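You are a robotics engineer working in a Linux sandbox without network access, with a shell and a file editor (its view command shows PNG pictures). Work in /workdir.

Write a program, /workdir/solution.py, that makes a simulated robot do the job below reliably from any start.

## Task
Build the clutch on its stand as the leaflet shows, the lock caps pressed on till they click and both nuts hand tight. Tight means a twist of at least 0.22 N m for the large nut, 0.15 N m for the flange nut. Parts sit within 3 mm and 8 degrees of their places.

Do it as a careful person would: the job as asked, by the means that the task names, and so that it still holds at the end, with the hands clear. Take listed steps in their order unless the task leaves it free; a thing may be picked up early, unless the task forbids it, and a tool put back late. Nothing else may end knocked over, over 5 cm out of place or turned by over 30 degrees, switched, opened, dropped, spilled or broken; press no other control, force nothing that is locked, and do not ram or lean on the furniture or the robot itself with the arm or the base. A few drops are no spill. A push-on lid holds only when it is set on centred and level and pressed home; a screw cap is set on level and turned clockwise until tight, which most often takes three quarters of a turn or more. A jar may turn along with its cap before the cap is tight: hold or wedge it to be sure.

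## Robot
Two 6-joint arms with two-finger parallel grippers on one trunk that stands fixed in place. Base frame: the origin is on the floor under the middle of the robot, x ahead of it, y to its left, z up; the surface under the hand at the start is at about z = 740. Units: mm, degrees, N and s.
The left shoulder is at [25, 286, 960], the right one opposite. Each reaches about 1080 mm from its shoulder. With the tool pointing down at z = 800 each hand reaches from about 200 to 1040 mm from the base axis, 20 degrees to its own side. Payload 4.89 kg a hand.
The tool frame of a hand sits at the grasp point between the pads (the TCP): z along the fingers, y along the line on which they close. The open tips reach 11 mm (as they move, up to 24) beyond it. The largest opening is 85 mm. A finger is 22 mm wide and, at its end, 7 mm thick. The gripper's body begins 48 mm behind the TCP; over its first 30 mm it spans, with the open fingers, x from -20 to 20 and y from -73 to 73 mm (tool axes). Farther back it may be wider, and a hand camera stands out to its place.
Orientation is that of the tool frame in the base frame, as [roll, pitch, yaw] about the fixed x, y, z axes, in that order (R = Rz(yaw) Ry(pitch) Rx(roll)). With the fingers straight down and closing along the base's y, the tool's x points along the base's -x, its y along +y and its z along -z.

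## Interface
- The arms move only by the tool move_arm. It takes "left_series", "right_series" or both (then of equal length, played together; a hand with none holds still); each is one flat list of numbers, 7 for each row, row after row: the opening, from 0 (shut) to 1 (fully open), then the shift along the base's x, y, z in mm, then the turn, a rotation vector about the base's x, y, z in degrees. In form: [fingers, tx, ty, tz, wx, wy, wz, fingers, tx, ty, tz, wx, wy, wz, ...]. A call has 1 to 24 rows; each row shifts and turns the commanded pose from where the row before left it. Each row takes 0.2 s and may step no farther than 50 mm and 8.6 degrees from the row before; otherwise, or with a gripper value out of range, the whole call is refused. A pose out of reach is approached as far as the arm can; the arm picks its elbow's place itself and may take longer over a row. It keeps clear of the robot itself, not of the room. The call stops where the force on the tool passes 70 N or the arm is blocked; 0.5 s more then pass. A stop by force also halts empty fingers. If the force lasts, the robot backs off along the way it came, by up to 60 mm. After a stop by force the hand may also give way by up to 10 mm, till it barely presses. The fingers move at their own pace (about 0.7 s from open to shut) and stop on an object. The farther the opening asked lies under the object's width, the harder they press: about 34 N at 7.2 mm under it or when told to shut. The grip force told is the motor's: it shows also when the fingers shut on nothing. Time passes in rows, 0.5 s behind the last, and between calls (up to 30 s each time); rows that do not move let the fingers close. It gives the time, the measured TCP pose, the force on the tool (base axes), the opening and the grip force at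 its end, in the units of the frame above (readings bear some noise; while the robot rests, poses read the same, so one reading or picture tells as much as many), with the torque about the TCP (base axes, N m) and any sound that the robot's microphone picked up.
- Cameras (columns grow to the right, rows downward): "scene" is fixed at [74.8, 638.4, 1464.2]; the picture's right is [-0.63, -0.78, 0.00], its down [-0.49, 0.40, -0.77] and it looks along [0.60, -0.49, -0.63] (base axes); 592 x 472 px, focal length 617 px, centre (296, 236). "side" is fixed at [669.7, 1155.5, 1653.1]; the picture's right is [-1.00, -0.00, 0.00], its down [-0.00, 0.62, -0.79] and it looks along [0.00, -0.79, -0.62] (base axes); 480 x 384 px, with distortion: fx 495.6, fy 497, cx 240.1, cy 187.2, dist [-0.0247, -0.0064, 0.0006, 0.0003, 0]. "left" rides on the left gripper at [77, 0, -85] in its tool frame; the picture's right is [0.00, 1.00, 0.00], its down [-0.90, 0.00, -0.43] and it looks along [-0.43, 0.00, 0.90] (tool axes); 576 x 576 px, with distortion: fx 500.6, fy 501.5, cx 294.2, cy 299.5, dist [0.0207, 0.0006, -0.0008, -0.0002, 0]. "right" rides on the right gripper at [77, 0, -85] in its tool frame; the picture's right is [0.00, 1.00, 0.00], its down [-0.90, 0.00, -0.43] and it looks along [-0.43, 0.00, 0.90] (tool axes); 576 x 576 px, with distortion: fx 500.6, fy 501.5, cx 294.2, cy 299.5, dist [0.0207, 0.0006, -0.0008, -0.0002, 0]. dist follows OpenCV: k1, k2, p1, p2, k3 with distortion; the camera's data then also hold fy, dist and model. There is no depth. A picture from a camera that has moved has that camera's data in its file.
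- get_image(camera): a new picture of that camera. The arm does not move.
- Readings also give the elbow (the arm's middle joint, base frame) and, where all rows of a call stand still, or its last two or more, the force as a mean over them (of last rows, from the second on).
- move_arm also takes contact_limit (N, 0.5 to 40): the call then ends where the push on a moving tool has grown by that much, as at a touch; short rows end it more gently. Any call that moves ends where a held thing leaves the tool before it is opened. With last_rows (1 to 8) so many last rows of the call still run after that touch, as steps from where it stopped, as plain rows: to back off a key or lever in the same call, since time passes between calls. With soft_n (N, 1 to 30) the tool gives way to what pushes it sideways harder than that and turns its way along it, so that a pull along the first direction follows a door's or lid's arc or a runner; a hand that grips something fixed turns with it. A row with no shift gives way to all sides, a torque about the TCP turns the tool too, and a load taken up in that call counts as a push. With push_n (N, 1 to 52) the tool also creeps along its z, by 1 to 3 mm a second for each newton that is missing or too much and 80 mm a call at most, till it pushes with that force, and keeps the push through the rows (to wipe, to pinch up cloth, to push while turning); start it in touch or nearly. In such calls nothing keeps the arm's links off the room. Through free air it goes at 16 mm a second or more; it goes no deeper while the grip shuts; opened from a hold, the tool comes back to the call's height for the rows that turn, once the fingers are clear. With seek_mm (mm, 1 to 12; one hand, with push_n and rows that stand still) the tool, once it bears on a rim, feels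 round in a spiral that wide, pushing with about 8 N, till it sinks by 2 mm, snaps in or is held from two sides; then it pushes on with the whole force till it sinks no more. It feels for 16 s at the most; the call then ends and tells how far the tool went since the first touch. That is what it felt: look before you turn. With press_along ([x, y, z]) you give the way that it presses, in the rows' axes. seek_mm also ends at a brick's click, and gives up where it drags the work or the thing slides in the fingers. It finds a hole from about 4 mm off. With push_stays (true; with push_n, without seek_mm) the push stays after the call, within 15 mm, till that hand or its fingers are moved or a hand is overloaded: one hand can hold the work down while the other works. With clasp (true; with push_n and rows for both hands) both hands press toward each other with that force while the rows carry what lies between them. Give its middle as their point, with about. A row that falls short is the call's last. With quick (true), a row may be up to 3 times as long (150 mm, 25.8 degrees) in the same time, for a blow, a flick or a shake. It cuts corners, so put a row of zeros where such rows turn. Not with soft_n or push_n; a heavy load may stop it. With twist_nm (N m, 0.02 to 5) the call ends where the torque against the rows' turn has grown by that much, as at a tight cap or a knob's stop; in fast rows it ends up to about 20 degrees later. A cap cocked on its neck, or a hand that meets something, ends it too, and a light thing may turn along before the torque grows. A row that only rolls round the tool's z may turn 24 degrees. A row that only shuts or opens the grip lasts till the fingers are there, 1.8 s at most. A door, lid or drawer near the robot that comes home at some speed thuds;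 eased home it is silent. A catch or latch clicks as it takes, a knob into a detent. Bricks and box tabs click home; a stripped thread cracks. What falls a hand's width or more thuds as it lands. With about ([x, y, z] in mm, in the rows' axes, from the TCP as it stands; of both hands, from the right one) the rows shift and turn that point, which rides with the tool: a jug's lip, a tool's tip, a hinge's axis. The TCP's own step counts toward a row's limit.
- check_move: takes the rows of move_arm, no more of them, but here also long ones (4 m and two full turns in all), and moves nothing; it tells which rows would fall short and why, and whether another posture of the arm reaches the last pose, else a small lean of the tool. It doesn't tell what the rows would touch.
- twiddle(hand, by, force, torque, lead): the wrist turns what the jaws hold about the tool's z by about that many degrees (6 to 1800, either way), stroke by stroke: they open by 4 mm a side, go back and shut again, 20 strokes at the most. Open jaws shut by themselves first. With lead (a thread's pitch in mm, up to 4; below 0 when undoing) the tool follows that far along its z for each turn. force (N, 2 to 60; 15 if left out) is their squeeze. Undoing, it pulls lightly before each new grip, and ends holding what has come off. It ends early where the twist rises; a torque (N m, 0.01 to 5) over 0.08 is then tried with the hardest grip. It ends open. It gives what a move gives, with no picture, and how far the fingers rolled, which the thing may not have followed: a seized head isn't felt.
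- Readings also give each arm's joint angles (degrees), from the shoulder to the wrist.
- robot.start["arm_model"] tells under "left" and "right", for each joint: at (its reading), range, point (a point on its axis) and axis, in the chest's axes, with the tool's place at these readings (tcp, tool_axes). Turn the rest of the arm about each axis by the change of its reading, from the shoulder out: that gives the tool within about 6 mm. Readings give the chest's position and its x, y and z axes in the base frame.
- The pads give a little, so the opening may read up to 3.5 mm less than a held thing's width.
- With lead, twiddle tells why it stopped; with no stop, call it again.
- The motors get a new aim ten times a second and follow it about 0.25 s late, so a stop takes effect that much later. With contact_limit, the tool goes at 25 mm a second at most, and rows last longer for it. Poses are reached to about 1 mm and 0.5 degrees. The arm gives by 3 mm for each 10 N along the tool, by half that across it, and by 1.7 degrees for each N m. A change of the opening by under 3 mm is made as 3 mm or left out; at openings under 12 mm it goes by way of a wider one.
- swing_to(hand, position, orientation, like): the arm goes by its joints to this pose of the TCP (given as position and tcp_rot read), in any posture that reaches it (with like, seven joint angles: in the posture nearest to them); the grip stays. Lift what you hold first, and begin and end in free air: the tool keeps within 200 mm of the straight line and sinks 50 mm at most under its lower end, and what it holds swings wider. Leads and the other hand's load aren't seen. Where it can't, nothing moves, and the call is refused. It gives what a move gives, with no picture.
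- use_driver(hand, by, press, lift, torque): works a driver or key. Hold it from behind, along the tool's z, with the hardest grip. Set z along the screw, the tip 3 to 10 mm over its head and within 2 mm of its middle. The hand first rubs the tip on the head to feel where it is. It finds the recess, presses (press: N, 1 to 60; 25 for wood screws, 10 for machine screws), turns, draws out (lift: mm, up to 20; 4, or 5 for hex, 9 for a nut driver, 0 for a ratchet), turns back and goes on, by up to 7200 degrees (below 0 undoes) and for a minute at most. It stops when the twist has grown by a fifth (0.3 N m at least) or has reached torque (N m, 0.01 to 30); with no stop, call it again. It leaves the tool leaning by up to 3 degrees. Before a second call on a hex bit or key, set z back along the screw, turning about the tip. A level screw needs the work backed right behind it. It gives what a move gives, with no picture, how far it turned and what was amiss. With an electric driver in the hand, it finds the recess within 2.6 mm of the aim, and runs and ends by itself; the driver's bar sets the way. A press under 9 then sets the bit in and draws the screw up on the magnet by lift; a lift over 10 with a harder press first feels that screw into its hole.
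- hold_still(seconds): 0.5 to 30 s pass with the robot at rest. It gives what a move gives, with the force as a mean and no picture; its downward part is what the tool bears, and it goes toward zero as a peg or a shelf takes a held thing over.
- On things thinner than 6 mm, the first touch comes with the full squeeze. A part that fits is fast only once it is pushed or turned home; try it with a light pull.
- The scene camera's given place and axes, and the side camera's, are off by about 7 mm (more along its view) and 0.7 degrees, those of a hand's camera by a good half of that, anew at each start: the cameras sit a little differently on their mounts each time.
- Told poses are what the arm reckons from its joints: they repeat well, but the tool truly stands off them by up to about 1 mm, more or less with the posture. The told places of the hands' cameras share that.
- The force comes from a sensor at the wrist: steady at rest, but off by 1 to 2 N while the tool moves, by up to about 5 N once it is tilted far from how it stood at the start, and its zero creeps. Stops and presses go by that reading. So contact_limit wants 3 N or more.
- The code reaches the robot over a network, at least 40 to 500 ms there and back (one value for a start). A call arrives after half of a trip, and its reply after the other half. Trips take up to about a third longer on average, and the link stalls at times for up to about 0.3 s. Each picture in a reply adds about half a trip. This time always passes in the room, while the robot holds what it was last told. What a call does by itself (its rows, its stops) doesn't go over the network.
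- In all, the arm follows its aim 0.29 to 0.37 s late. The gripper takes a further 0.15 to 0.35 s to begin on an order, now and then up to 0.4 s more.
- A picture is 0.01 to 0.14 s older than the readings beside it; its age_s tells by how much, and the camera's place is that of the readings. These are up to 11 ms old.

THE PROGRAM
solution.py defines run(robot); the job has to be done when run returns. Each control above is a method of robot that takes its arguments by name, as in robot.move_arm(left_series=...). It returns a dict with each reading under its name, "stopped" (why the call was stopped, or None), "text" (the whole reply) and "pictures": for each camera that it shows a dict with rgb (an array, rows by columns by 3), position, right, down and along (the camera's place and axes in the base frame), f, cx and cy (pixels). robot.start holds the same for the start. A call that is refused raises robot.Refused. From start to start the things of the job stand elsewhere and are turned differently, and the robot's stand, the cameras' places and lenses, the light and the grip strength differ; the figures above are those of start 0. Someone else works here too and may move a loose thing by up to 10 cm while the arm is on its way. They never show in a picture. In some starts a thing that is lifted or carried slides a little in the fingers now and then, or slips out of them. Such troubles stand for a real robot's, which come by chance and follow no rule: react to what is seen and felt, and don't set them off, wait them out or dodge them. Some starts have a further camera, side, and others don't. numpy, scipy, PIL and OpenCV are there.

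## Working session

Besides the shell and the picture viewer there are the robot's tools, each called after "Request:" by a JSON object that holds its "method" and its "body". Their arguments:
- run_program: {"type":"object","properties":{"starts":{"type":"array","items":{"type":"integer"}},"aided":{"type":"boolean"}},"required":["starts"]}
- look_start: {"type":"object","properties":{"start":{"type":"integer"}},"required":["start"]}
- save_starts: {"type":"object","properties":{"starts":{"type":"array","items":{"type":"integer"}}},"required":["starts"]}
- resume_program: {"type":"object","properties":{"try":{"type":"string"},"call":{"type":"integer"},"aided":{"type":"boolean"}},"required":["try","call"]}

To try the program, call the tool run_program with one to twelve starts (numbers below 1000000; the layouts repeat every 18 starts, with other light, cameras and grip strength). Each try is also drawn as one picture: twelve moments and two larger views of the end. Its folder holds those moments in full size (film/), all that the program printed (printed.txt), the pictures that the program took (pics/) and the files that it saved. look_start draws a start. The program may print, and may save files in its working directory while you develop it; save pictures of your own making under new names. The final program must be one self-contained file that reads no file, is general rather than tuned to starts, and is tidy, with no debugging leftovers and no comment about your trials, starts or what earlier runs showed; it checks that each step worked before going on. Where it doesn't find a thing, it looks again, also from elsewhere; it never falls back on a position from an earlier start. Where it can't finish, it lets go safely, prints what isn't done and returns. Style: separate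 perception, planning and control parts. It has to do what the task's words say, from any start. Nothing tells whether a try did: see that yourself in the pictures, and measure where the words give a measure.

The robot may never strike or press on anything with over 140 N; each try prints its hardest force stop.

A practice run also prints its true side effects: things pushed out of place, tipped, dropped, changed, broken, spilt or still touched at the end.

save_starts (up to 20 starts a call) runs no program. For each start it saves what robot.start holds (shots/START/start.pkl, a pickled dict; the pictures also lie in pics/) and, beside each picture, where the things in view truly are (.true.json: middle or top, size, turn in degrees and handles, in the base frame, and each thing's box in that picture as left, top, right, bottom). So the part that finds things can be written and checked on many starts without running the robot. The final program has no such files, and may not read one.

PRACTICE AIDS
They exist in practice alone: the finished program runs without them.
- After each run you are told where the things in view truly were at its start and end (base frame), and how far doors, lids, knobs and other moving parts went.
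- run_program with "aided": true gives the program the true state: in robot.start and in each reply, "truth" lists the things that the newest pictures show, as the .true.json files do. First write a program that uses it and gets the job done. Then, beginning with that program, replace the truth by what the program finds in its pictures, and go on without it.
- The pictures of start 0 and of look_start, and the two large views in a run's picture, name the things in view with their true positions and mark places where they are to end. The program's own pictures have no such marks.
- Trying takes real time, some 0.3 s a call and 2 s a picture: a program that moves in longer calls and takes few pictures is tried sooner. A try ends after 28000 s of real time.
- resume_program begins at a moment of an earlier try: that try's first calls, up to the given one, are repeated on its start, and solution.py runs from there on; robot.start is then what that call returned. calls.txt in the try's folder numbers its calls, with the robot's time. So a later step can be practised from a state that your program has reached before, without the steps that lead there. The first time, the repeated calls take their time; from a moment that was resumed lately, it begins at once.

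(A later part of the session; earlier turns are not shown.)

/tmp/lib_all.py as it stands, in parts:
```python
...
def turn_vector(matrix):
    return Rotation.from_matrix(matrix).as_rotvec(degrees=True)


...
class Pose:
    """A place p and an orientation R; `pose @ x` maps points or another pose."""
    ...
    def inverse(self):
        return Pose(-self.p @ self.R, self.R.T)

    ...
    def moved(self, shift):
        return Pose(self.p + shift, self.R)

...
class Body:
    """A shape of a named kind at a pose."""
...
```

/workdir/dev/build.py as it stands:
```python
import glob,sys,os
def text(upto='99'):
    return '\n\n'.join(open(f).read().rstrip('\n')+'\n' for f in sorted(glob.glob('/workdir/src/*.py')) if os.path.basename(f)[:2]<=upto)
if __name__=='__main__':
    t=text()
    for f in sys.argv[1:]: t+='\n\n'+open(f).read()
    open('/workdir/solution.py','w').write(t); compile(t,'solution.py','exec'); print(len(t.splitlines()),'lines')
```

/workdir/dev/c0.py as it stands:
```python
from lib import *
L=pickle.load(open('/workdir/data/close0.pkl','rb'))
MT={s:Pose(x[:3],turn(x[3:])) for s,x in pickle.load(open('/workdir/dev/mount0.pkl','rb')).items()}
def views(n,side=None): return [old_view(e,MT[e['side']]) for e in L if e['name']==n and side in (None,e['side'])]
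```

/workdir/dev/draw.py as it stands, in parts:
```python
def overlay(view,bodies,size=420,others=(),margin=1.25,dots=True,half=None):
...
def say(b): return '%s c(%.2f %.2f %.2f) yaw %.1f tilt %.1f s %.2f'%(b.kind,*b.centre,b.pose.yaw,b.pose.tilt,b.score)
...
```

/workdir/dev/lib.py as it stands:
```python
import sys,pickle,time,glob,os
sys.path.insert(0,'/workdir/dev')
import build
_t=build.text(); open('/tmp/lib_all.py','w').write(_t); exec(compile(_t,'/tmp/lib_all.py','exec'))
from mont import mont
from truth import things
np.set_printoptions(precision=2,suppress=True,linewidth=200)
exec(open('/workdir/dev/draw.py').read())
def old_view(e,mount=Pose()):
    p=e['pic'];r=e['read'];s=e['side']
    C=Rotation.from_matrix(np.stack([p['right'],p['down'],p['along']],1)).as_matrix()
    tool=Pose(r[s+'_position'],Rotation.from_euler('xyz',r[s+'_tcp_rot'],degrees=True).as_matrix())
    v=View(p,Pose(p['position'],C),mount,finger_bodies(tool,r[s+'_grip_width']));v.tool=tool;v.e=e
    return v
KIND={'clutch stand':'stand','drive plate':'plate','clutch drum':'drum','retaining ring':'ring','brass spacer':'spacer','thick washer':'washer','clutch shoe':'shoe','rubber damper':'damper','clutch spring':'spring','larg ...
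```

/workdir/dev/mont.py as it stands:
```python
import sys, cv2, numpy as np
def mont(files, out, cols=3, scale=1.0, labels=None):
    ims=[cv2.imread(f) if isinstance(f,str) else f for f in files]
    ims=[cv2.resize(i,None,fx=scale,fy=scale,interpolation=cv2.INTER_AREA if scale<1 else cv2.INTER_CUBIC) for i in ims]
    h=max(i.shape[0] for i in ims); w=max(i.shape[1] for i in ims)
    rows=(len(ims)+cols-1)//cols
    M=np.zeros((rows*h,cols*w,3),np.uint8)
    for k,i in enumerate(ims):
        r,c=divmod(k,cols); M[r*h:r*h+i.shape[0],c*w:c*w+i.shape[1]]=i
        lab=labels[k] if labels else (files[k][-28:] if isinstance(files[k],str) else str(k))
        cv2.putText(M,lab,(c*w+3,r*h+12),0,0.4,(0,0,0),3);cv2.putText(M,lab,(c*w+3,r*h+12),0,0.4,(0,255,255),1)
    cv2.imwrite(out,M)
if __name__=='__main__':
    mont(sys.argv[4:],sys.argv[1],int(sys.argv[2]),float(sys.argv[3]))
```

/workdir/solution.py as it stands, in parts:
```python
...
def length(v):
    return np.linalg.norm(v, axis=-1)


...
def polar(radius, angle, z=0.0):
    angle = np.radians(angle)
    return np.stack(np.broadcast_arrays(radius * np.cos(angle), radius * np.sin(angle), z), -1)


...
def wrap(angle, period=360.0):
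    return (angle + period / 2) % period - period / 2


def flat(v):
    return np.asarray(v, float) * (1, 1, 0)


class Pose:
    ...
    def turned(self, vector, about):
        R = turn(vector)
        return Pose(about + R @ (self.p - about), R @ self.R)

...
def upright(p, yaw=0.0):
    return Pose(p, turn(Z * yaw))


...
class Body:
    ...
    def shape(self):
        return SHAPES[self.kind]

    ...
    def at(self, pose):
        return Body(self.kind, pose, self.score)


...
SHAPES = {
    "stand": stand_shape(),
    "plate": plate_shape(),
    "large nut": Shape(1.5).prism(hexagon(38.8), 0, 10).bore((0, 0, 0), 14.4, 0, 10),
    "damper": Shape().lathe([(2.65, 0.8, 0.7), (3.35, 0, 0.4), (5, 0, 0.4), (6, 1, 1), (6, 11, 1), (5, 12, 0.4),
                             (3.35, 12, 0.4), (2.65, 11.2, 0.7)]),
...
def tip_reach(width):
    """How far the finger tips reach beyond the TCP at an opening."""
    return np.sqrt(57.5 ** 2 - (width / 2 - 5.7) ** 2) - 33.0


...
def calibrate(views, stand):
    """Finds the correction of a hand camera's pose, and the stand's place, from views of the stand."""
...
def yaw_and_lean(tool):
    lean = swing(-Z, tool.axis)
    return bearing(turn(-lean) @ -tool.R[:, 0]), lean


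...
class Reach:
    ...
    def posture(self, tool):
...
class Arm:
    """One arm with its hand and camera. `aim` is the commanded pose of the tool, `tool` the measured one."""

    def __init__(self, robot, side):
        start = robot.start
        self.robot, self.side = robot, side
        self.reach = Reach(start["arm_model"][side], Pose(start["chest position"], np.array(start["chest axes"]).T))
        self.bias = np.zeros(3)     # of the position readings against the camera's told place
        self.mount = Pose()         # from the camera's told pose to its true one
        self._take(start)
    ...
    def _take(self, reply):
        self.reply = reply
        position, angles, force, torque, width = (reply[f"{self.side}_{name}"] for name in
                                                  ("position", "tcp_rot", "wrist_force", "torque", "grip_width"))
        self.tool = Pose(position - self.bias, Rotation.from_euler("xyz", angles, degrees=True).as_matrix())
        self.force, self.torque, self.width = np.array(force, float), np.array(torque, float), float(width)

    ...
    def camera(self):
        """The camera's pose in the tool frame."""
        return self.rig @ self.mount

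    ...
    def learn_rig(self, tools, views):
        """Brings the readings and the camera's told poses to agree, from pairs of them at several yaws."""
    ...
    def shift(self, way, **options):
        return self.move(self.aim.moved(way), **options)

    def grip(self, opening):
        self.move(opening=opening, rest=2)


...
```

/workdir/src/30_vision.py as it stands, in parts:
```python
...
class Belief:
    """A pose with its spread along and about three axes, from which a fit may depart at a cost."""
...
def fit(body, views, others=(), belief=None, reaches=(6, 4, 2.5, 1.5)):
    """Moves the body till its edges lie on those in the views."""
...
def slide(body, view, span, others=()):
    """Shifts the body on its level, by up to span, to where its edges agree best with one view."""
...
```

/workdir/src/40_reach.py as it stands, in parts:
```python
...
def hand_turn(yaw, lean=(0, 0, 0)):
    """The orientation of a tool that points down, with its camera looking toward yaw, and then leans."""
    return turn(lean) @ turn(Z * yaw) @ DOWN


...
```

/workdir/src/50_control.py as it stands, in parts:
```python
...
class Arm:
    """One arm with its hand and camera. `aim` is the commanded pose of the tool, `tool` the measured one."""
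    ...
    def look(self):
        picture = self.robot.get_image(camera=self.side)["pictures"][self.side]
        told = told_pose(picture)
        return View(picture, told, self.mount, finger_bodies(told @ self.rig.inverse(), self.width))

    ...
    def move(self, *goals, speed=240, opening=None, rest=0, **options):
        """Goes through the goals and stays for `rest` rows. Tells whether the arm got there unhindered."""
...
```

View /workdir/view/a.png

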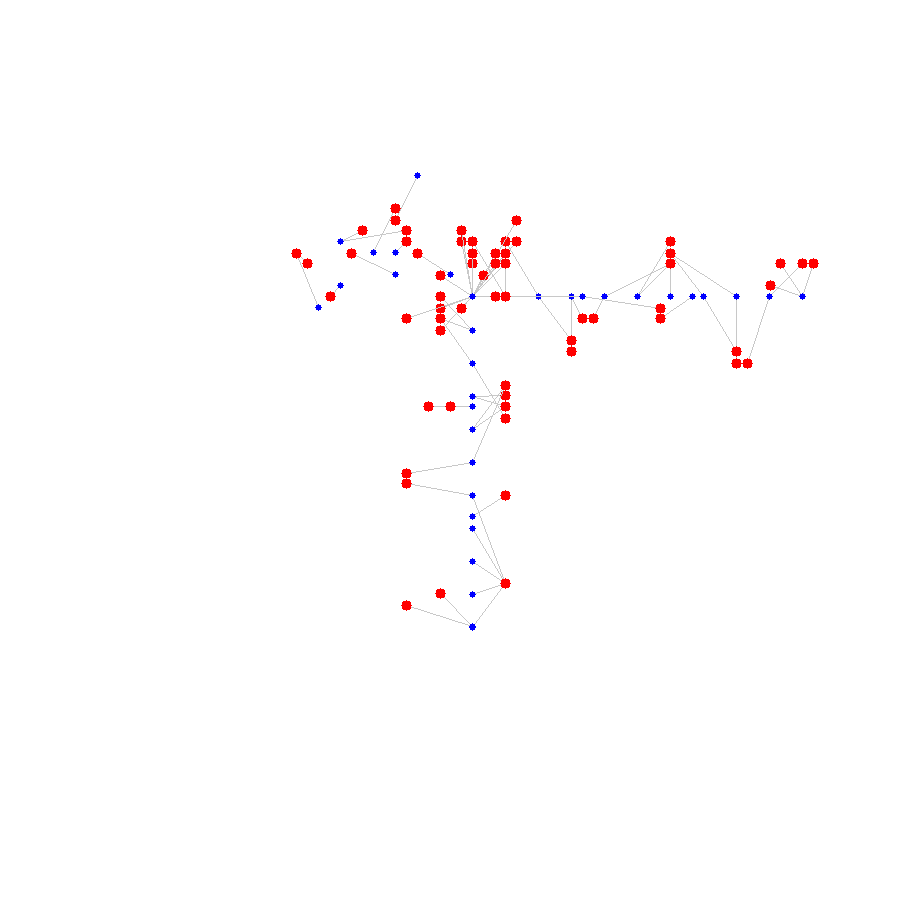

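```bash
cd /workdir && python3 -c "
import pickle,glob,numpy as np
np.set_printoptions(precision=2,suppress=True,linewidth=200)
L=pickle.load(open(sorted(glob.glob('runs/*/L.pkl'))[-1],'rb'))
P=np.array([l[4] for l in L]);A=P-np.array([l[2] for l in L])
def cam(s):
    c=pickle.load(open(f'shots/{s}/start.pkl','rb'))['pictures']['scene'];return c['position'],np.stack([c['right'],c['down'],c['along']],1)
def coh(P,s):
    o,R=cam(s);z=np.exp(2j*np.pi*(P-o)@R).mean(0);return abs(z),np.angle(z)/2/np.pi
print(coh(P,0));o,R=cam(0);E=(P-A)@R;print(E.min(0),E.max(0))
for s in (0,1,2,3):
  D=pickle.load(open('data/close0.pkl' if s==0 else f'data/survey{s}.pkl','rb'))
  for side in ('left','right'):
    print(s,side,'tcp',*coh(np.array([e['read'][side+'_position'] for e in D if e['side']==side]),s),'cam',*coh(np.array([e['pic']['position'] for e in D if e['side']==side]),s))
"
```

```text
(array([0.35, 0.18, 0.07]), array([0.25, 0.01, 0.32]))
[-0.81 -0.79 -0.63] [0.69 0.64 0.71]
0 left tcp [0.11 0.07 0.17] [ 0.32 -0.16  0.37] cam [0.07 0.24 0.18] [-0.35 -0.06  0.27]
0 right tcp [0.34 0.13 0.1 ] [ 0.39 -0.32 -0.35] cam [0.24 0.12 0.21] [0.05 0.3  0.07]
1 left tcp [0.71 0.35 0.22] [-0.23 -0.01 -0.49] cam [0.3  0.08 0.33] [-0.36  0.16 -0.39]
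1 right tcp [0.25 0.25 0.44] [0.2  0.33 0.11] cam [0.41 0.18 0.11] [-0.43 -0.19  0.49]
2 left tcp [0.41 0.44 0.29] [-0.38 -0.2   0.11] cam [0.1  0.45 0.21] [-0.12  0.29 -0.01]
2 right tcp [0.06 0.27 0.27] [ 0.44  0.37 -0.25] cam [0.28 0.13 0.18] [ 0.19 -0.21 -0.15]
3 left tcp [0.33 0.15 0.24] [-0.01  0.31 -0.16] cam [0.33 0.19 0.44] [-0.2   0.38 -0.14]
3 right tcp [0.22 0.24 0.1 ] [0.48 0.36 0.26] cam [0.26 0.66 0.22] [0.43 0.18 0.19]
```

```bash
cd /workdir && python3 -c "
import pickle,glob,numpy as np
np.set_printoptions(precision=2,suppress=True,linewidth=200)
L=pickle.load(open(sorted(glob.glob('runs/*/L.pkl'))[-1],'rb'))
P=np.array([l[4] for l in L]);A=P-np.array([l[2] for l in L])
Q=[]
for p in P:
    if not any(np.linalg.norm(p-q)<.25 for q in Q): Q.append(p)
Q=np.array(Q)-P[-1];print(len(Q))
k=np.arange(-1.6,1.6,.0125).astype(np.float32);kz=k[k>=0]
ex,ey,ez=[np.exp(2j*np.pi*np.outer(Q[:,i],kk)).astype(np.complex64) for i,kk in enumerate((k,k,kz))]
S=abs(np.einsum('ni,nj,nk->ijk',ex,ey,ez,optimize=True))/len(Q)
K=np.stack(np.meshgrid(k,k,kz,indexing='ij'),-1);S[np.linalg.norm(K,axis=-1)<.55]=0
for i in range(8):
    j=np.unravel_index(S.argmax(),S.shape);print(K[j],S[j].round(2),np.linalg.norm(K[j]).round(3));S[np.linalg.norm(K-K[j],axis=-1)<.25]=0
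m=np.linalg.norm(A-[660,286,876],axis=1)<.05;print(P[m])
"
```

```text
52
[-0.   -0.    0.89] 0.58 0.888
[-0.   -0.    0.55] 0.51 0.55
[ 0.64 -0.65  0.28] 0.5 0.951
[-0.75  0.6   0.19] 0.5 0.979
[0.57 1.59 0.45] 0.48 1.747
[1.33 0.96 1.2 ] 0.48 2.03
[ 0.3  -0.01  0.64] 0.47 0.705
[0.66 0.5  0.01] 0.46 0.83
[[659.9 286.1 876.1]
 [660.3 285.7 876.1]
 [659.9 285.5 875.7]
 [659.9 285.4 876.1]
 [660.  285.5 876. ]
 [660.2 286.  875.8]
 [660.1 285.8 875.8]
 [660.  285.6 875.6]
 [659.9 285.5 875.4]
 [659.9 285.4 876.2]
 [660.2 285.7 875.5]]
```

```bash
cd /workdir && cat > /tmp/t4.py <<'E'
import sys;sys.path.insert(0,'/workdir/dev')
from c0 import *
F=pickle.load(open('/workdir/data/fit0.pkl','rb'))
for n in ('plate','shoe'):
    k,p,R=F[n];vs=views(n);b=fit(Body(k,Pose(p,R)),vs)
    for v in vs:
        c=fit(b,[v],belief=Belief(b.pose,(3,3,.01),(.01,.01,.01),v.pose.R),reaches=(2,1.5))
        print(n,'read-cmd',v.tool.p-v.e['cp'],'cam-read',v.told.p-v.tool@[76.8,0,-84.5],'seen',c.pose.p-b.pose.p)
E
python3 /tmp/t4.py; ls runs/009_start18 runs/010_start18; head -c 2500 runs/009_start18/printed.txt
```

```text
plate read-cmd [ 0.28  1.1  -1.09] cam-read [0.6  0.25 0.1 ] seen [0.08 0.07 0.04]
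plate read-cmd [ 0.09  1.3  -1.33] cam-read [ 0.85 -0.09  0.01] seen [-0.13  0.06  0.  ]
plate read-cmd [ 0.47  0.6  -1.44] cam-read [ 0.56  0.01 -0.29] seen [-0.04 -0.09 -0.05]
plate read-cmd [-0.2   1.72 -1.69] cam-read [0.88 0.3  0.03] seen [-0.13  0.02 -0.01]
plate read-cmd [-0.38  1.59 -1.39] cam-read [0.98 0.22 0.03] seen [-0.02 -0.04  0.02]
plate read-cmd [-0.9   2.18 -1.29] cam-read [0.72 0.1  0.03] seen [0.01 0.06 0.03]
plate read-cmd [-1.08  2.01 -1.89] cam-read [ 0.78 -0.02 -0.07] seen [ 0.21 -0.09 -0.1 ]
shoe read-cmd [ 0.47  0.3  -0.16] cam-read [-0.   -0.42 -0.3 ] seen [-0.19  0.09 -0.09]
shoe read-cmd [-0.61 -0.1  -0.43] cam-read [ 0.26 -0.19  0.15] seen [-0.02  0.1  -0.  ]
shoe read-cmd [ 0.35 -0.2  -0.28] cam-read [ 0.16 -0.42 -0.29] seen [-0.07 -0.17 -0.08]
shoe read-cmd [ 0.5  -0.57 -0.26] cam-read [ 0.57 -0.35  0.17] seen [ 0.16 -0.17  0.08]
shoe read-cmd [0.81 0.45 0.04] cam-read [ 0.07 -0.45  0.  ] seen [-0.   -0.13  0.04]
shoe read-cmd [ 0.   -0.43  0.14] cam-read [ 0.18 -0.55  0.17] seen [ 0.28 -0.02 -0.01]
shoe read-cmd [ 0.11 -0.35 -0.06] cam-read [ 0.2  -0.34 -0.1 ] seen [0.02 0.12 0.03]
runs/009_start18:
calls.txt
film
film.png
pics
printed.txt
solution.py

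runs/010_start18:
calls.txt
film
film.png
pics
printed.txt
solution.py
arr [600.  -59.4 799.5]
still [600.1 -60.  800.4]
still [600.1 -60.  800.3]
0 [ 0.   0.   0.   0.9  0.1  0.   0.   0.  -1.1  0.9 -0.8] [600.1 -59.9 800.4]
1 [ 0.   0.   0.   0.   1.1  0.   0.   0.  -1.3  1.2 -0.8] [600.1 -59.7 800.5]
2 [ 0.  -0.1  0.1  0.   0.8  0.   0.  -1.   0.   1.1 -0.9] [599.9 -59.7 800.5]
[580.2 -60.  772.1]
[580.1 -60.  763.8] [-0.2  0.6  1.2] {'stopped': "stopped in row 11 (right hand): the force on the tool changed by as much as was asked; the commanded pose now lies on the row's line, as far along as the tool got", 'clock': 43.1, 'stopped in row 11 (right hand)': "the force on the tool changed by as much as was asked; the commanded pose now lies on the row's line, as far along as the tool got"}
0 [580.1 -60.  763.8] [-0.2  0.7  0.3]
-0.5 [580.1 -60.  763.8] [-0.2  0.8  0.4]
-0.5 [580.1 -60.  763.8] [-0.4  0.1  3.4]
-0.5 [580.1 -60.  763.8] [-0.5  0.1  2.8]
-1 [580.1 -60.  763.8] [-1.  -0.2  5. ]
-1 [580.1 -60.  763.8] [-1.5 -0.5  7.7]
0 [580.1 -60.  763.8] [-1.7 -0.6  7.4]
1 [580.1 -60.  763.8] [-1.5 -0.3  7.6]
1 [580.1 -60.  763.8] [-0.9 -0.2  5.6]
1 [580.1 -60.  763.8] [-0.2  0.1  3.3]
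1 [580.1 -60.  763.8] [0.2 0.6 0.4]
[580.2 -59.9 768.9] [-0.1  0.1 -0.3]
[580.2 -60.  763.7] [-0.7 -0.4  5.2] {'stopped': None, 'clock': 62.4}
[580.2 -60.  763.7] [-1.  -0.6  5.3]
3 5.2 [ 0.3 -0.8 -0.4]
8 10.6 [ 0.  -1.   0.2]
13 11.6 [ 0.1 -0.9 -0.1]
18 11.8 [-0.2 -1.   0. ]
23 11.7 [ 0.2 -0.8 -0.3]
28 11.8 [ 0.  -0.9 -0.9]
33 12.4 [ 0.7 -0.9 -1.1]
38 13.1 [ 0.5 -0.7  0.2]
43 20.2 [ 0.  -0.2  0. ]
48 28.3 [ 0.4 -0.2 -0.5]
55 31.4 [-0.2 -0.4 -0.4]
15 14.7 0.1 | 12 12.0 0.0 | 11 11.7 1.2 | 10 11.7 5.5 | 8 11.1 15.8 | 6 11.1 20.3 | 0 11.1 34.9 | 9 11.7 9.6 | 12 12.0 0.0 | 13 12.0 0.1 | 14 14.7 0.1 | 15 14.7 0.0 | 18 18.0 0.2 | 
```

```bash
cd /workdir && cat > dev/x1.py <<'E'
import pickle
def run(robot):
    a=Arm(robot,'left');rng=np.random.default_rng(0);L=[]
    g=Pose((782,248,850),hand_turn(0));a.move(g,rest=2);v=a.look()
    b=slide(Body('plate',Pose((782,248,763))),v,12);b=fit(b,[v],reaches=(12,8,6,4,2,1.5,1.5));rel0=v.pose.inverse()@b.pose
    def rep(n):
        v=a.look();c=fit(b,[v],belief=Belief(b.pose,(5,5,5),(.01,.01,.01)),reaches=(3,1.5,1.5))
        L.append((n,a.aim.p,a.tool.p,(v.told@a.rig.inverse()).p,(v.told@a.rig.inverse()).p-(c.pose.p-b.pose.p),turn_vector(v.told.R@(g@a.rig).R.T)))
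    for k in range(30):
        a.move(g.moved(rng.uniform(-1,1,3)*(1,1,.7*(k>=20))));rep('small')
    for k in range(14):
        a.move(g.moved(rng.uniform(-15,15,3)),g.moved(rng.uniform(-1,1,3)*(1,1,0)*(k>6)),rest=1);rep('via')
    pickle.dump(L,open('L.pkl','wb'))
E
python3 dev/build.py dev/x1.py
```

```text
808 lines
```

Request:
{"method": "run_program", "body": {"starts": [0], "aided": true}}

```text
start 0: the program ran to its end; ended at 68 s after 90 calls; force stops 0; side effects: none; picture: runs/014_start0/film.png
truly, at the start (base frame, mm): clutch stand middle [687.0, -1.0, 787.0], turned -152.0 degrees; drive plate middle [782.0, 248.0, 777.0], turned -90.0 degrees; clutch drum middle [807.0, 406.0, 771.0], turned -166.0 degrees; retaining ring middle [641.0, 469.0, 753.0], turned 105.0 degrees; brass spacer middle [653.0, 130.0, 747.0], turned 169.0 degrees; thick washer middle [600.0, 280.0, 761.0], turned -90.0 degrees; clutch shoe middle [865.0, -162.0, 760.0], turned 56.0 degrees; rubber damper middle [581.0, -130.0, 746.0], turned 93.0 degrees; clutch spring middle [580.0, -351.0, 753.0], turned 173.0 degrees; clutch shoe middle [610.0, -263.0, 762.0], turned -126.0 degrees; rubber damper middle [717.0, -233.0, 755.0], turned -18.0 degrees; clutch spring middle [869.0, -277.0, 747.0], turned 29.0 degrees; clutch shoe middle [801.0, -409.0, 762.0], turned 53.0 degrees; rubber damper middle [711.0, -435.0, 746.0], turned 107.0 degrees; clutch spring middle [655.0, -131.0, 744.0], turned -164.0 degrees; large nut middle [686.0, 354.0, 754.0], turned -57.0 degrees
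truly, at the end (base frame, mm): clutch stand middle [687.0, -1.0, 787.0], turned -152.0 degrees; drive plate middle [782.0, 248.0, 777.0], turned -90.0 degrees; clutch drum middle [807.0, 406.0, 771.0], turned -166.0 degrees; retaining ring middle [641.0, 469.0, 753.0], turned 105.0 degrees; brass spacer middle [653.0, 130.0, 747.0], turned 169.0 degrees; thick washer middle [600.0, 280.0, 761.0], turned -90.0 degrees; clutch shoe middle [865.0, -162.0, 760.0], turned 56.0 degrees; rubber damper middle [581.0, -130.0, 746.0], turned 93.0 degrees; clutch spring middle [580.0, -351.0, 753.0], turned 173.0 degrees; clutch shoe middle [610.0, -263.0, 762.0], turned -126.0 degrees; rubber damper middle [717.0, -233.0, 755.0], turned -18.0 degrees; clutch spring middle [869.0, -277.0, 747.0], turned 29.0 degrees; clutch shoe middle [801.0, -409.0, 762.0], turned 53.0 degrees; rubber damper middle [711.0, -435.0, 746.0], turned 107.0 degrees; clutch spring middle [655.0, -131.0, 744.0], turned -164.0 degrees; large nut middle [686.0, 354.0, 754.0], turned -57.0 degrees
```

```bash
cd /workdir && python3 -c "
import pickle,glob,numpy as np
L=pickle.load(open(sorted(glob.glob('runs/*/L.pkl'))[-1],'rb'));g=np.array([782,248,850])
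f=lambda v:' '.join('%.2f'%x for x in v)
h=lambda v:' '.join('%.1f'%x for x in v)
for n,a,r,c,t,w in L: print(n[0],h(a-g),'|',h(r-g),'|',f(t-g))
print(np.std([l[2]-l[4] for l in L],0),np.std([l[3]-l[4] for l in L],0),np.std([l[5] for l in L],0))
"
```

```text
s 0.3 -0.5 -0.0 | 0.5 -0.7 -0.1 | 0.53 -0.51 0.20
s -1.0 0.6 -0.0 | -1.4 0.7 -0.1 | -0.99 0.76 0.09
s 0.2 0.5 -0.0 | -0.4 0.2 -0.1 | -0.18 0.09 0.17
s 0.9 0.6 -0.0 | 0.1 0.8 -0.1 | 0.48 0.88 0.16
s 0.7 -0.9 -0.0 | 0.8 -0.6 -0.1 | 0.80 -0.58 0.34
s -0.6 0.7 -0.0 | -0.9 0.5 0.0 | -0.71 0.73 0.23
s -0.4 -0.2 -0.0 | 0.1 0.0 0.2 | 0.08 0.05 0.32
s -0.8 0.3 -0.0 | -0.8 0.6 0.1 | -0.71 0.75 0.29
s 0.2 -0.2 -0.0 | -0.2 0.2 0.2 | 0.09 0.02 0.36
s 1.0 0.4 -0.0 | 1.4 0.5 0.3 | 1.49 0.22 0.47
s 0.4 -0.2 -0.0 | 0.2 -0.1 0.2 | 0.13 0.06 0.37
s 0.4 0.1 -0.0 | 0.2 -0.1 0.2 | 0.13 0.10 0.37
s 0.0 0.8 -0.0 | 0.2 -0.1 0.2 | 0.12 0.10 0.42
s -0.3 0.1 -0.0 | 0.2 -0.1 0.2 | 0.14 0.09 0.42
s 0.2 -0.3 -0.0 | 0.2 -0.1 0.2 | 0.12 0.10 0.40
s 0.8 -0.5 -0.0 | 0.7 -0.6 0.1 | 0.87 -0.57 0.48
s -0.8 0.7 -0.0 | -0.8 0.6 0.1 | -0.63 0.74 0.32
s -0.5 0.8 -0.0 | -0.8 0.6 0.2 | -0.65 0.70 0.38
s -0.3 -0.7 -0.0 | -0.8 -0.9 -0.1 | -0.52 -0.74 0.39
s 0.6 -0.5 -0.0 | 0.9 -0.5 0.5 | 0.93 -0.50 0.52
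s -0.2 -0.6 -0.6 | -0.8 -0.9 -0.7 | -0.49 -0.74 -0.58
s 0.2 -0.4 0.2 | 0.0 0.0 0.4 | 0.20 0.16 0.49
s -0.6 0.9 -0.2 | -0.7 0.6 0.3 | -0.55 0.75 0.44
s -0.8 0.3 0.6 | -0.7 0.6 0.4 | -0.55 0.74 0.44
s -0.1 0.9 -0.0 | -0.7 0.6 0.4 | -0.55 0.74 0.47
s -0.1 0.2 0.7 | -0.1 0.0 0.4 | 0.22 0.08 0.55
s 0.9 -0.1 0.4 | 1.0 -0.6 0.4 | 1.00 -0.54 0.55
s 0.0 0.1 0.4 | 0.2 -0.1 0.3 | 0.27 0.13 0.50
s -0.2 0.5 0.3 | 0.2 -0.2 0.3 | 0.26 0.10 0.49
s 0.9 -0.8 0.3 | 1.1 -0.6 0.5 | 1.03 -0.54 0.58
v 0.0 0.0 -0.0 | -0.2 0.0 0.0 | -0.28 -0.14 0.10
v 0.0 0.0 -0.0 | -0.2 0.1 0.2 | -0.05 -0.07 0.31
v 0.0 0.0 -0.0 | 0.3 0.1 -0.2 | 0.20 -0.03 -0.05
v 0.0 0.0 -0.0 | -0.2 0.0 0.1 | 0.09 -0.01 0.20
v 0.0 0.0 -0.0 | 0.1 -0.2 0.4 | 0.09 -0.22 0.49
v 0.0 0.0 -0.0 | 0.0 -0.3 0.5 | 0.14 -0.34 0.04
v 0.0 0.0 -0.0 | -0.3 -0.2 -0.3 | -0.35 -0.23 -0.10
v -0.2 0.6 -0.0 | 0.2 0.4 -0.5 | 0.24 0.54 -0.15
v 0.2 0.7 -0.0 | -0.3 0.3 0.1 | -0.04 0.31 0.39
v 0.6 -0.2 -0.0 | 0.5 0.0 0.0 | 0.63 -0.02 0.11
v 0.3 -0.5 -0.0 | 0.6 -0.6 0.5 | 0.60 -0.63 0.58
v -0.9 -0.2 -0.0 | -0.6 -0.1 0.1 | -0.46 -0.15 0.36
v -0.4 -0.5 -0.0 | -0.8 -0.4 0.1 | -0.57 -0.48 0.38
v 1.0 -0.4 -0.0 | 1.1 -1.0 -0.2 | 1.24 -0.80 0.23
[0.13566428 0.12739979 0.14355983] [0.11633994 0.143149   0.11671093] [0.00829009 0.00917858 0.00618294]
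```

```bash
cd /workdir
cat > dev/ph.py <<'E'
import pickle,os,time
np.set_printoptions(precision=2,suppress=True,linewidth=200)
exec(open('/workdir/dev/draw.py').read())
T0=time.time();NPIC=[0]
def log(*a):
    with open('log.txt','a') as f: print('%4.0f'%(time.time()-T0),*a,file=f)
def keep(name,view,bodies,others=()):
    NPIC[0]+=1;cv2.imwrite('o%03d_%s.png'%(NPIC[0],name.replace(' ','_')),np.hstack([view.rgb[:,:,::-1],overlay(view,bodies,576,others)]))
    pickle.dump(dict(rgb=view.rgb,pose=(view.pose.p,view.pose.R),fingers=[(f.pose.p,f.pose.R) for f in view.fingers],bodies=[(b.kind,b.pose.p,b.pose.R) for b in bodies],others=[(b.kind,b.pose.p,b.pose.R) for b in others]),open('o%03d_%s.pkl'%(NPIC[0],name.replace(' ','_')),'wb'))
def st(a):
    r=a.reply;extra={k:v for k,v in r.items() if not k.startswith(('left','right','chest','stopped in')) and k not in('text','clock','truth','pictures','stopped')}
    return 'z %.1f F %s T %s w %.1f %s %s'%(a.tool.p[2],a.force,a.torque,a.width,(r['stopped'] or '')[:90],extra or '')
def look_pose(a,point,yaw,d,lean=(0,0,0)):
    R=hand_turn(yaw,lean);return Pose(point-R@(a.camera@(Z*d)),R)
class Ph:
    def __init__(s,robot,state=None):
        s.robot=robot;s.arms={k:Arm(robot,k) for k in('left','right')};s.stand={};s.built=[];s.yaw=0
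        if state:
            S=pickle.load(open(state,'rb'))
            for k,a in s.arms.items():
                bias,m,r,stp=S[k];a.bias=bias;a.mount=Pose(*m);a.rig=Pose(*r);a._take(robot.start);a.aim=a.tool;a.opening=S[k+'o'];s.stand[k]=stp
            s.built=[Body(k,Pose(p,R)) for k,p,R in S['built']];s.yaw=S['yaw']
    def save(s,name):
        S={k:(a.bias,(a.mount.p,a.mount.R),(a.rig.p,a.rig.R),s.stand[k]) for k,a in s.arms.items()};S.update({k+'o':a.opening for k,a in s.arms.items()})
        S['built']=[(b.kind,b.pose.p,b.pose.R) for b in s.built];S['yaw']=s.yaw;pickle.dump(S,open(name+'.pkl','wb'));log('SAVED',name,max(a.reply['clock'] for a in s.arms.values()))
    def frame(s,a): return upright(s.stand[a.side],s.yaw)
    def assembly(s,a): return [Body('stand',s.frame(a))]+[b.at(s.frame(a)@b.pose) for b in s.built]
    def travel(s,a,g,**k):
        up=lambda p:p.moved(Z*max(0,905-p.p[2]))
        if length(flat(g.p-a.aim.p))<40 and min(g.p[2],a.aim.p[2])>825: return a.move(g,rest=1,**k)
        return a.move(up(a.aim),up(g),g,rest=1,**k)
    def park(s,a): s.travel(a,Pose((560,330 if a.side=='left' else -330,1000),hand_turn(0)))
    def calib(s,a):
        p=np.array([687,-1,790.]);vs=[];ts=[]
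        for yaw,lean,d,off in((0,(0,20,0),200,(0,40,0)),(0,(0,-20,0),210,(0,-40,0)),(110,(0,0,0),200,(0,0,0)),(40,(0,0,0),280,(60,0,0)),(-40,(0,0,0),280,(-50,0,0)),(-110,(0,0,0),200,(0,0,0))):
            a.move(look_pose(a,p+off,yaw,d,lean),rest=2);vs.append(a.look());ts.append(a.tool)
        a.learn_rig(ts,vs);a.mount,b=calibrate(vs,Body('stand',Pose((687,-1,740))));s.stand[a.side]=b.pose.p
        log('calib',a.side,a.bias,a.rig.p,a.mount.p,turn_vector(a.mount.R),b.pose.p);s.park(a)
    def measure(s,a,kind,c,yaws,view_yaws=(60,-20),R=np.eye(3)):
        c=np.array(c,float);vs=[]
        for y in view_yaws:
            s.travel(a,look_pose(a,c,y,185),opening=85);vs.append(a.look())
        cs=[slide(Body(kind,upright(c,y)@Pose(R=R)@Pose(-SHAPES[kind].centre)),vs[-1],25) for y in yaws];cs.sort(key=lambda b:-b.score)
        b=max((fit(b,vs,reaches=(16,12,8,6,4,2.5,1.5,1.5)) for b in cs[:4]),key=lambda b:b.score);log('measured',say(b));keep('see_'+kind,vs[-1],[b])
        if b.score<.45:
            cs=[slide(Body(kind,upright(c,y)@Pose(R=R)@Pose(-SHAPES[kind].centre)),vs[-1],90) for y in yaws];cs.sort(key=lambda b:-b.score)
            b=max((fit(b,vs,reaches=(16,12,8,6,4,2.5,1.5,1.5)) for b in cs[:4]),key=lambda b:b.score);log('again',say(b));keep('see_'+kind,vs[-1],[b])
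            assert b.score>.45
        return b
    def pick(s,a,b,at,yaw,width,gap=10,lean=(0,0,0),squeeze=99):
        "at: tip point in part frame"
        g=b.pose@Pose(at,hand_turn(yaw,lean))@Pose(-Z*tip_reach(width))
        s.travel(a,g.moved(-g.axis*50),opening=width+gap);a.move(g.moved(-g.axis*16),speed=100);a.move(g,contact_limit=8);log('at grasp',a.tool.p-g.p,st(a))
        before=a.tool;a.grip(max(0,width-squeeze));log('gripped',st(a));v=a.look();tool=v.told@a.rig.inverse()
        c=fit(b,[v],belief=Belief(b.pose,(2,2,.2),(2,2,5)));log('in grip',say(c),'moved',(c.centre-b.centre)@tool.R);keep('grip_'+b.kind,v,[c])
        s.held=Body(b.kind,tool.inverse()@c.pose);a.shift(Z*30,speed=80);log('lifted',st(a))
    def inhand(s,a,others=()):
        v=a.look();tool=v.told@a.rig.inverse();b=s.held.at(tool@s.held.pose);big=b.shape.radius>20
        c=fit(b,[v],belief=Belief(b.pose,(2,2,2 if big else .2),(5,5,5),tool.R),reaches=(10,6,4,2.5,1.5) if big else (4,2.5,1.5));keep('hand_'+b.kind,v,[c])
        log('in hand',say(c),'moved',(c.centre-b.centre)@tool.R,turn_vector(c.pose.R@b.pose.R.T)@tool.R)
        A=s.assembly(a);f=fit(A[0],[v],A[1:]+[c],Belief(A[0].pose,(3,3,.05),(.01,.01,.01)));log('   stand off',f.pose.p-A[0].pose.p,round(f.score,2))
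        s.held=Body(b.kind,tool.inverse()@c.pose)
    def tool_for(s,a,seat,yaw=None):
        t=seat@s.held.pose.inverse()
        if yaw is not None: t=t.turned(Z*(yaw-yaw_and_lean(t)[0]),seat.p)
        return t
    def lower(s,a,seat,hover,stop,yaw=None,limit=6,fast=None):
        seat=s.frame(a)@seat
        s.travel(a,s.tool_for(a,seat,yaw).moved(Z*hover));s.inhand(a);t=s.tool_for(a,seat,yaw);a.move(t.moved(Z*(hover-2)),*([t.moved(Z*fast)] if fast else []),rest=1,speed=60);log('hover err',(a.tool@s.held.pose).p-seat.p,st(a))
        a.move(t.moved(Z*stop),contact_limit=limit,speed=15);e=(a.tool@s.held.pose).p-seat.p;log('lowered',e,st(a));return e
    def release(s,a,gap=5):
        a.grip(a.width+gap);log('released',st(a));a.shift(Z*60,speed=100)
    def check(s,a,kind,seat,yaws=None,add=True):
        b=Body(kind,s.frame(a)@seat);vs=[];y0=yaw_and_lean(a.aim)[0];A=s.assembly(a)
        for y in yaws or (y0,y0-70*np.sign(a.reach.posture(a.aim).roll)):
            p=look_pose(a,b.centre,y,180);p.p[2]=max(p.p[2],880);s.travel(a,p,opening=85);vs.append(a.look())
        c=max((fit(b.at(b.pose.moved(Z*h)),vs,A) for h in(0,4,8)),key=lambda b:b.score);keep('chk_'+kind,vs[0],[c],A);keep('chk_'+kind,vs[1],[c],A)
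        log('CHECK',say(c),'off',c.centre-b.centre,turn_vector(c.pose.R@b.pose.R.T))
        if add: s.built.append(Body(kind,seat))
        return c
    def roll(s,a,by,**k):
        n=int(np.ceil(abs(by)/k.pop('step',15)));a._take(s.robot.move_arm(**{a.side+'_series':[a.opening/85,0,0,0,*map(float,-a.aim.axis*by/n)]*n},**k))
        a.aim=a.tool if k else a.aim.turned(-a.aim.axis*by,a.aim.p)
E
cat > dev/x2.py <<'E'
def run(robot):
    s=Ph(robot);L,R=s.arms['left'],s.arms['right']
    s.park(L);s.calib(R);s.calib(L);s.save('calib')
    b=s.measure(L,'plate',(782,248,777),range(-60,60,8))
    s.pick(L,b,polar(43.5,283,4.5),13,9,gap=14)
    s.lower(L,Pose(Z*34),70,-2,fast=20);s.release(L,8);c=s.check(L,'plate',Pose(Z*34));s.save('plate')
    b=s.measure(L,'large nut',(686,354,754),range(-30,30,10));b=b.at(upright(b.pose.p,wrap(b.pose.yaw,60)))
    s.pick(L,b,Z*1.5,0,38.8)
    s.lower(L,Pose(Z*37),66,-2,yaw=125,fast=16);s.save('nut_on')
    for k in range(3):
        for j in range(4):
            s.roll(L,-75,push_n=5,twist_nm=.4);log('turn',k,j,st(L),yaw_and_lean(L.tool)[0].round(),L.tool.p)
            if L.reply['stopped']: break
        stopped=L.reply['stopped']
        keep('turn',L.look(),s.assembly(L));L.grip(48.5);log('open',st(L))
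        if stopped: break
        s.roll(L,300,step=23);log('back',st(L));L.grip(0);log('grip',st(L))
    L.grip(48.5);L.shift(Z*70);s.check(L,'large nut',upright(Z*37,yaw_and_lean(L.tool)[0]));s.save('nut')
E
python3 dev/build.py dev/ph.py dev/x2.py
```

```text
898 lines
```

Request:
{"method": "run_program", "body": {"starts": [0], "aided": true}}

```text
start 0: the program ran to its end; ended at 165 s after 91 calls; force stops 0; side effects: none; picture: runs/015_start0/film.png
truly, at the start (base frame, mm): clutch stand middle [687.0, -1.0, 787.0], turned -152.0 degrees; drive plate middle [782.0, 248.0, 777.0], turned -90.0 degrees; clutch drum middle [807.0, 406.0, 771.0], turned -166.0 degrees; retaining ring middle [641.0, 469.0, 753.0], turned 105.0 degrees; brass spacer middle [653.0, 130.0, 747.0], turned 169.0 degrees; thick washer middle [600.0, 280.0, 761.0], turned -90.0 degrees; clutch shoe middle [865.0, -162.0, 760.0], turned 56.0 degrees; rubber damper middle [581.0, -130.0, 746.0], turned 93.0 degrees; clutch spring middle [580.0, -351.0, 753.0], turned 173.0 degrees; clutch shoe middle [610.0, -263.0, 762.0], turned -126.0 degrees; rubber damper middle [717.0, -233.0, 755.0], turned -18.0 degrees; clutch spring middle [869.0, -277.0, 747.0], turned 29.0 degrees; clutch shoe middle [801.0, -409.0, 762.0], turned 53.0 degrees; rubber damper middle [711.0, -435.0, 746.0], turned 107.0 degrees; clutch spring middle [655.0, -131.0, 744.0], turned -164.0 degrees; large nut middle [686.0, 354.0, 754.0], turned -57.0 degrees
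truly, at the end (base frame, mm): clutch stand middle [687.0, -2.0, 787.0], turned -152.0 degrees; drive plate middle [688.0, -2.0, 788.0], turned -89.0 degrees; clutch drum middle [807.0, 406.0, 771.0], turned -166.0 degrees; retaining ring middle [641.0, 469.0, 753.0], turned 105.0 degrees; brass spacer middle [653.0, 130.0, 747.0], turned 169.0 degrees; thick washer middle [600.0, 280.0, 761.0], turned -90.0 degrees; clutch shoe middle [865.0, -162.0, 760.0], turned 56.0 degrees; rubber damper middle [581.0, -130.0, 746.0], turned 93.0 degrees; clutch spring middle [580.0, -351.0, 753.0], turned 173.0 degrees; clutch shoe middle [610.0, -263.0, 762.0], turned -126.0 degrees; rubber damper middle [717.0, -233.0, 755.0], turned -18.0 degrees; clutch spring middle [869.0, -277.0, 747.0], turned 29.0 degrees; clutch shoe middle [801.0, -409.0, 762.0], turned 53.0 degrees; rubber damper middle [711.0, -435.0, 746.0], turned 107.0 degrees; clutch spring middle [655.0, -131.0, 744.0], turned -164.0 degrees; large nut middle [687.0, -2.0, 787.0], turned -85.0 degrees
```

```bash
cd /workdir && d=$(ls -d runs/* | tail -1) && cat $d/log.txt && python3 dev/mont.py view/a.png 3 0.55 $d/o*.png
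```

```text
  27 calib right [-0.23  0.2   0.64] [ 76.83  -0.2  -85.12] [-1.65 -0.19 -6.44] [-0.03 -0.38  0.27] [687.53  -1.62 739.97]
  57 calib left [-0.73 -0.03  0.06] [ 76.85   0.05 -84.42] [ 2.65  0.69 -3.79] [-0.11  0.7  -0.2 ] [688.38  -1.29 739.99]
  61 SAVED calib 53.3
  70 measured plate c(783.14 248.25 777.12) yaw 0.2 tilt 0.1 s 0.70
  76 at grasp [-0.33 -0.24  0.1 ] z 792.0 F [-0.6 -0.4  0. ] T [ 0.05 -0.08  0.01] w 22.6  
  78 gripped z 791.8 F [-0.9 -0.2  0.1] T [ 0.04 -0.1   0.04] w 9.0  
  80 in grip plate c(783.18 248.19 777.09) yaw 0.1 tilt 0.1 s 0.71 moved [-0.02 -0.07  0.03]
  82 lifted z 821.9 F [-0.1 -0.5 -2.6] T [-0.02 -0.04 -0.01] w 9.0  
  88 in hand plate c(687.86 -1.83 858.73) yaw 0.1 tilt 0.2 s 0.64 moved [ 0.51 -0.33 -0.51] [0.02 0.05 0.04]
  88    stand off [-0.01  0.14  0.  ] 0.78
  90 hover err [ 0.21 -0.11 20.05] z 822.6 F [-0.1 -1.1 -2.3] T [ 0.07 -0.05  0.01] w 9.0  
  94 lowered [ 0.34 -0.23  0.35] z 802.9 F [-0.3 -0.4 -2.1] T [-0.02 -0.08  0.02] w 9.0 stopped in row 8 (left hand): the force on the tool changed by as much as was asked; the c 
  96 released z 803.2 F [ 1.3 -5.1 -0.6] T [ 0.1  -0.01  0.  ] w 16.4  
 105 CHECK plate c(688.57 -1.35 788.73) yaw 0.3 tilt 0.0 s 0.74 off [ 0.19 -0.06  0.64] [-0.01 -0.03  0.31]
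 105 SAVED plate 85.6
 115 measured large nut c(686.67 354.24 754.16) yaw -26.8 tilt 0.3 s 0.83
 120 at grasp [-0.02  0.19 -0.76] z 772.7 F [-0.7 -0.6  1.3] T [ 0.09 -0.11  0.02] w 49.1  
 122 gripped z 772.9 F [-0.7 -0.9  1.2] T [ 0.11 -0.08  0.03] w 38.6  
 124 in grip large nut c(686.78 354.11 754.14) yaw -27.0 tilt 0.2 s 0.80 moved [-0.18 -0.05  0.02]
 126 lifted z 803.4 F [-0.4 -0.1 -0.7] T [ 0.03 -0.06  0.  ] w 38.6  
 136 in hand large nut c(687.60 -1.14 847.49) yaw 124.9 tilt 0.6 s 0.88 moved [-0.7  -0.07  0.71] [-0.3  -0.19 -0.24]
 136    stand off [ 0.03  0.14 -0.  ] 0.76
 138 hover err [-0.75 -0.08 15.86] z 817.5 F [-0.1 -1.4 -0.3] T [ 0.19 -0.02  0.02] w 38.6  
 140 lowered [-0.48  0.3   8.36] z 810.0 F [-0.6 -0.8  0.9] T [ 0.12 -0.06  0.04] w 38.6 stopped in row 5 (left hand): the force on the tool changed by as much as was asked; the c 
 140 SAVED nut_on 112.4
 143 turn 0 0 z 809.7 F [-2.3  1.7  5.8] T [0.1  0.42 0.06] w 38.6   50.0 [688.13  -1.57 809.74]
 147 turn 0 1 z 809.4 F [-0.6  3.   2.4] T [0.37 0.09 0.06] w 38.6   -25.0 [688.03  -0.97 809.44]
 150 turn 0 2 z 809.1 F [-2.2  4.   4.7] T [ 0.3  -0.16  0.05] w 38.6   -100.0 [688.43  -0.97 809.14]
 154 turn 0 3 z 808.9 F [0.4 2.4 2.6] T [ 0.13 -0.27  0.06] w 38.6   -175.0 [688.93  -1.77 808.94]
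 158 open z 808.8 F [ 0.2 -0.4  0.1] T [0.05 0.02 0.02] w 49.1  
 161 back z 806.8 F [-0.3 -0.1  1.1] T [ 0.02 -0.05  0.01] w 49.1  
 164 grip z 807.1 F [2.1 1.4 1.2] T [0.1  0.   0.02] w 38.6  
 167 turn 1 0 z 806.7 F [-1.7  1.6  3.9] T [ 0.1  -0.36  0.05] w 38.6   50.0 [688.33  -1.77 806.74]
 171 turn 1 1 z 806.4 F [-2.3  2.6  4.9] T [-0.32 -0.31  0.05] w 39.4   -25.0 [688.33  -1.87 806.44]
 174 turn 1 2 z 806.1 F [-2.4  2.1  5. ] T [-0.09 -0.25  0.06] w 38.6   -100.0 [688.13  -1.87 806.14]
 177 turn 1 3 z 805.4 F [-3.8  3.9  5.6] T [-0.39 -0.1   0.04] w 38.6   -175.0 [687.73  -1.67 805.44]
 181 open z 805.4 F [ 0.2 -0.3  1.3] T [0.04 0.   0.01] w 49.1  
 184 back z 802.7 F [-0.1 -0.2 -0.2] T [ 0.01 -0.03  0.03] w 49.1  
 185 grip z 802.8 F [-0.3 -0.7  0.3] T [ 0.08 -0.03  0.03] w 39.4  
 188 turn 2 0 z 802.7 F [-5.2  1.2  4.8] T [-0.18  0.02  0.05] w 39.4   50.0 [687.63  -1.77 802.74]
 190 turn 2 1 z 801.9 F [-2.4  3.3  2.5] T [-0.37  0.08  0.04] w 38.6   -25.0 [687.43  -1.07 801.94]
 193 turn 2 2 z 801.1 F [-0.4  1.7  1.8] T [0.04 0.46 0.05] w 39.4   -100.0 [687.93  -0.97 801.14]
 195 turn 2 3 z 800.7 F [-1.9  1.8  4.2] T [0.09 0.51 0.05] w 39.4   -175.0 [688.13  -1.07 800.74]
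 199 open z 800.8 F [ 1.4 -0.8 -0.3] T [0.12 0.17 0.01] w 48.8  
 201 back z 799.8 F [-0.6 -0.7  0.4] T [ 0.11 -0.1   0.  ] w 48.8  
 203 grip z 800.6 F [0.1 0.6 3. ] T [ 0.07 -0.01  0.01] w 38.6  
 212 CHECK large nut c(688.30 -1.45 786.85) yaw 124.7 tilt 0.5 s 0.76 off [-0.08 -0.16  4.86] [-0.18 -0.51 -0.01]
 212 SAVED nut 164.8
```

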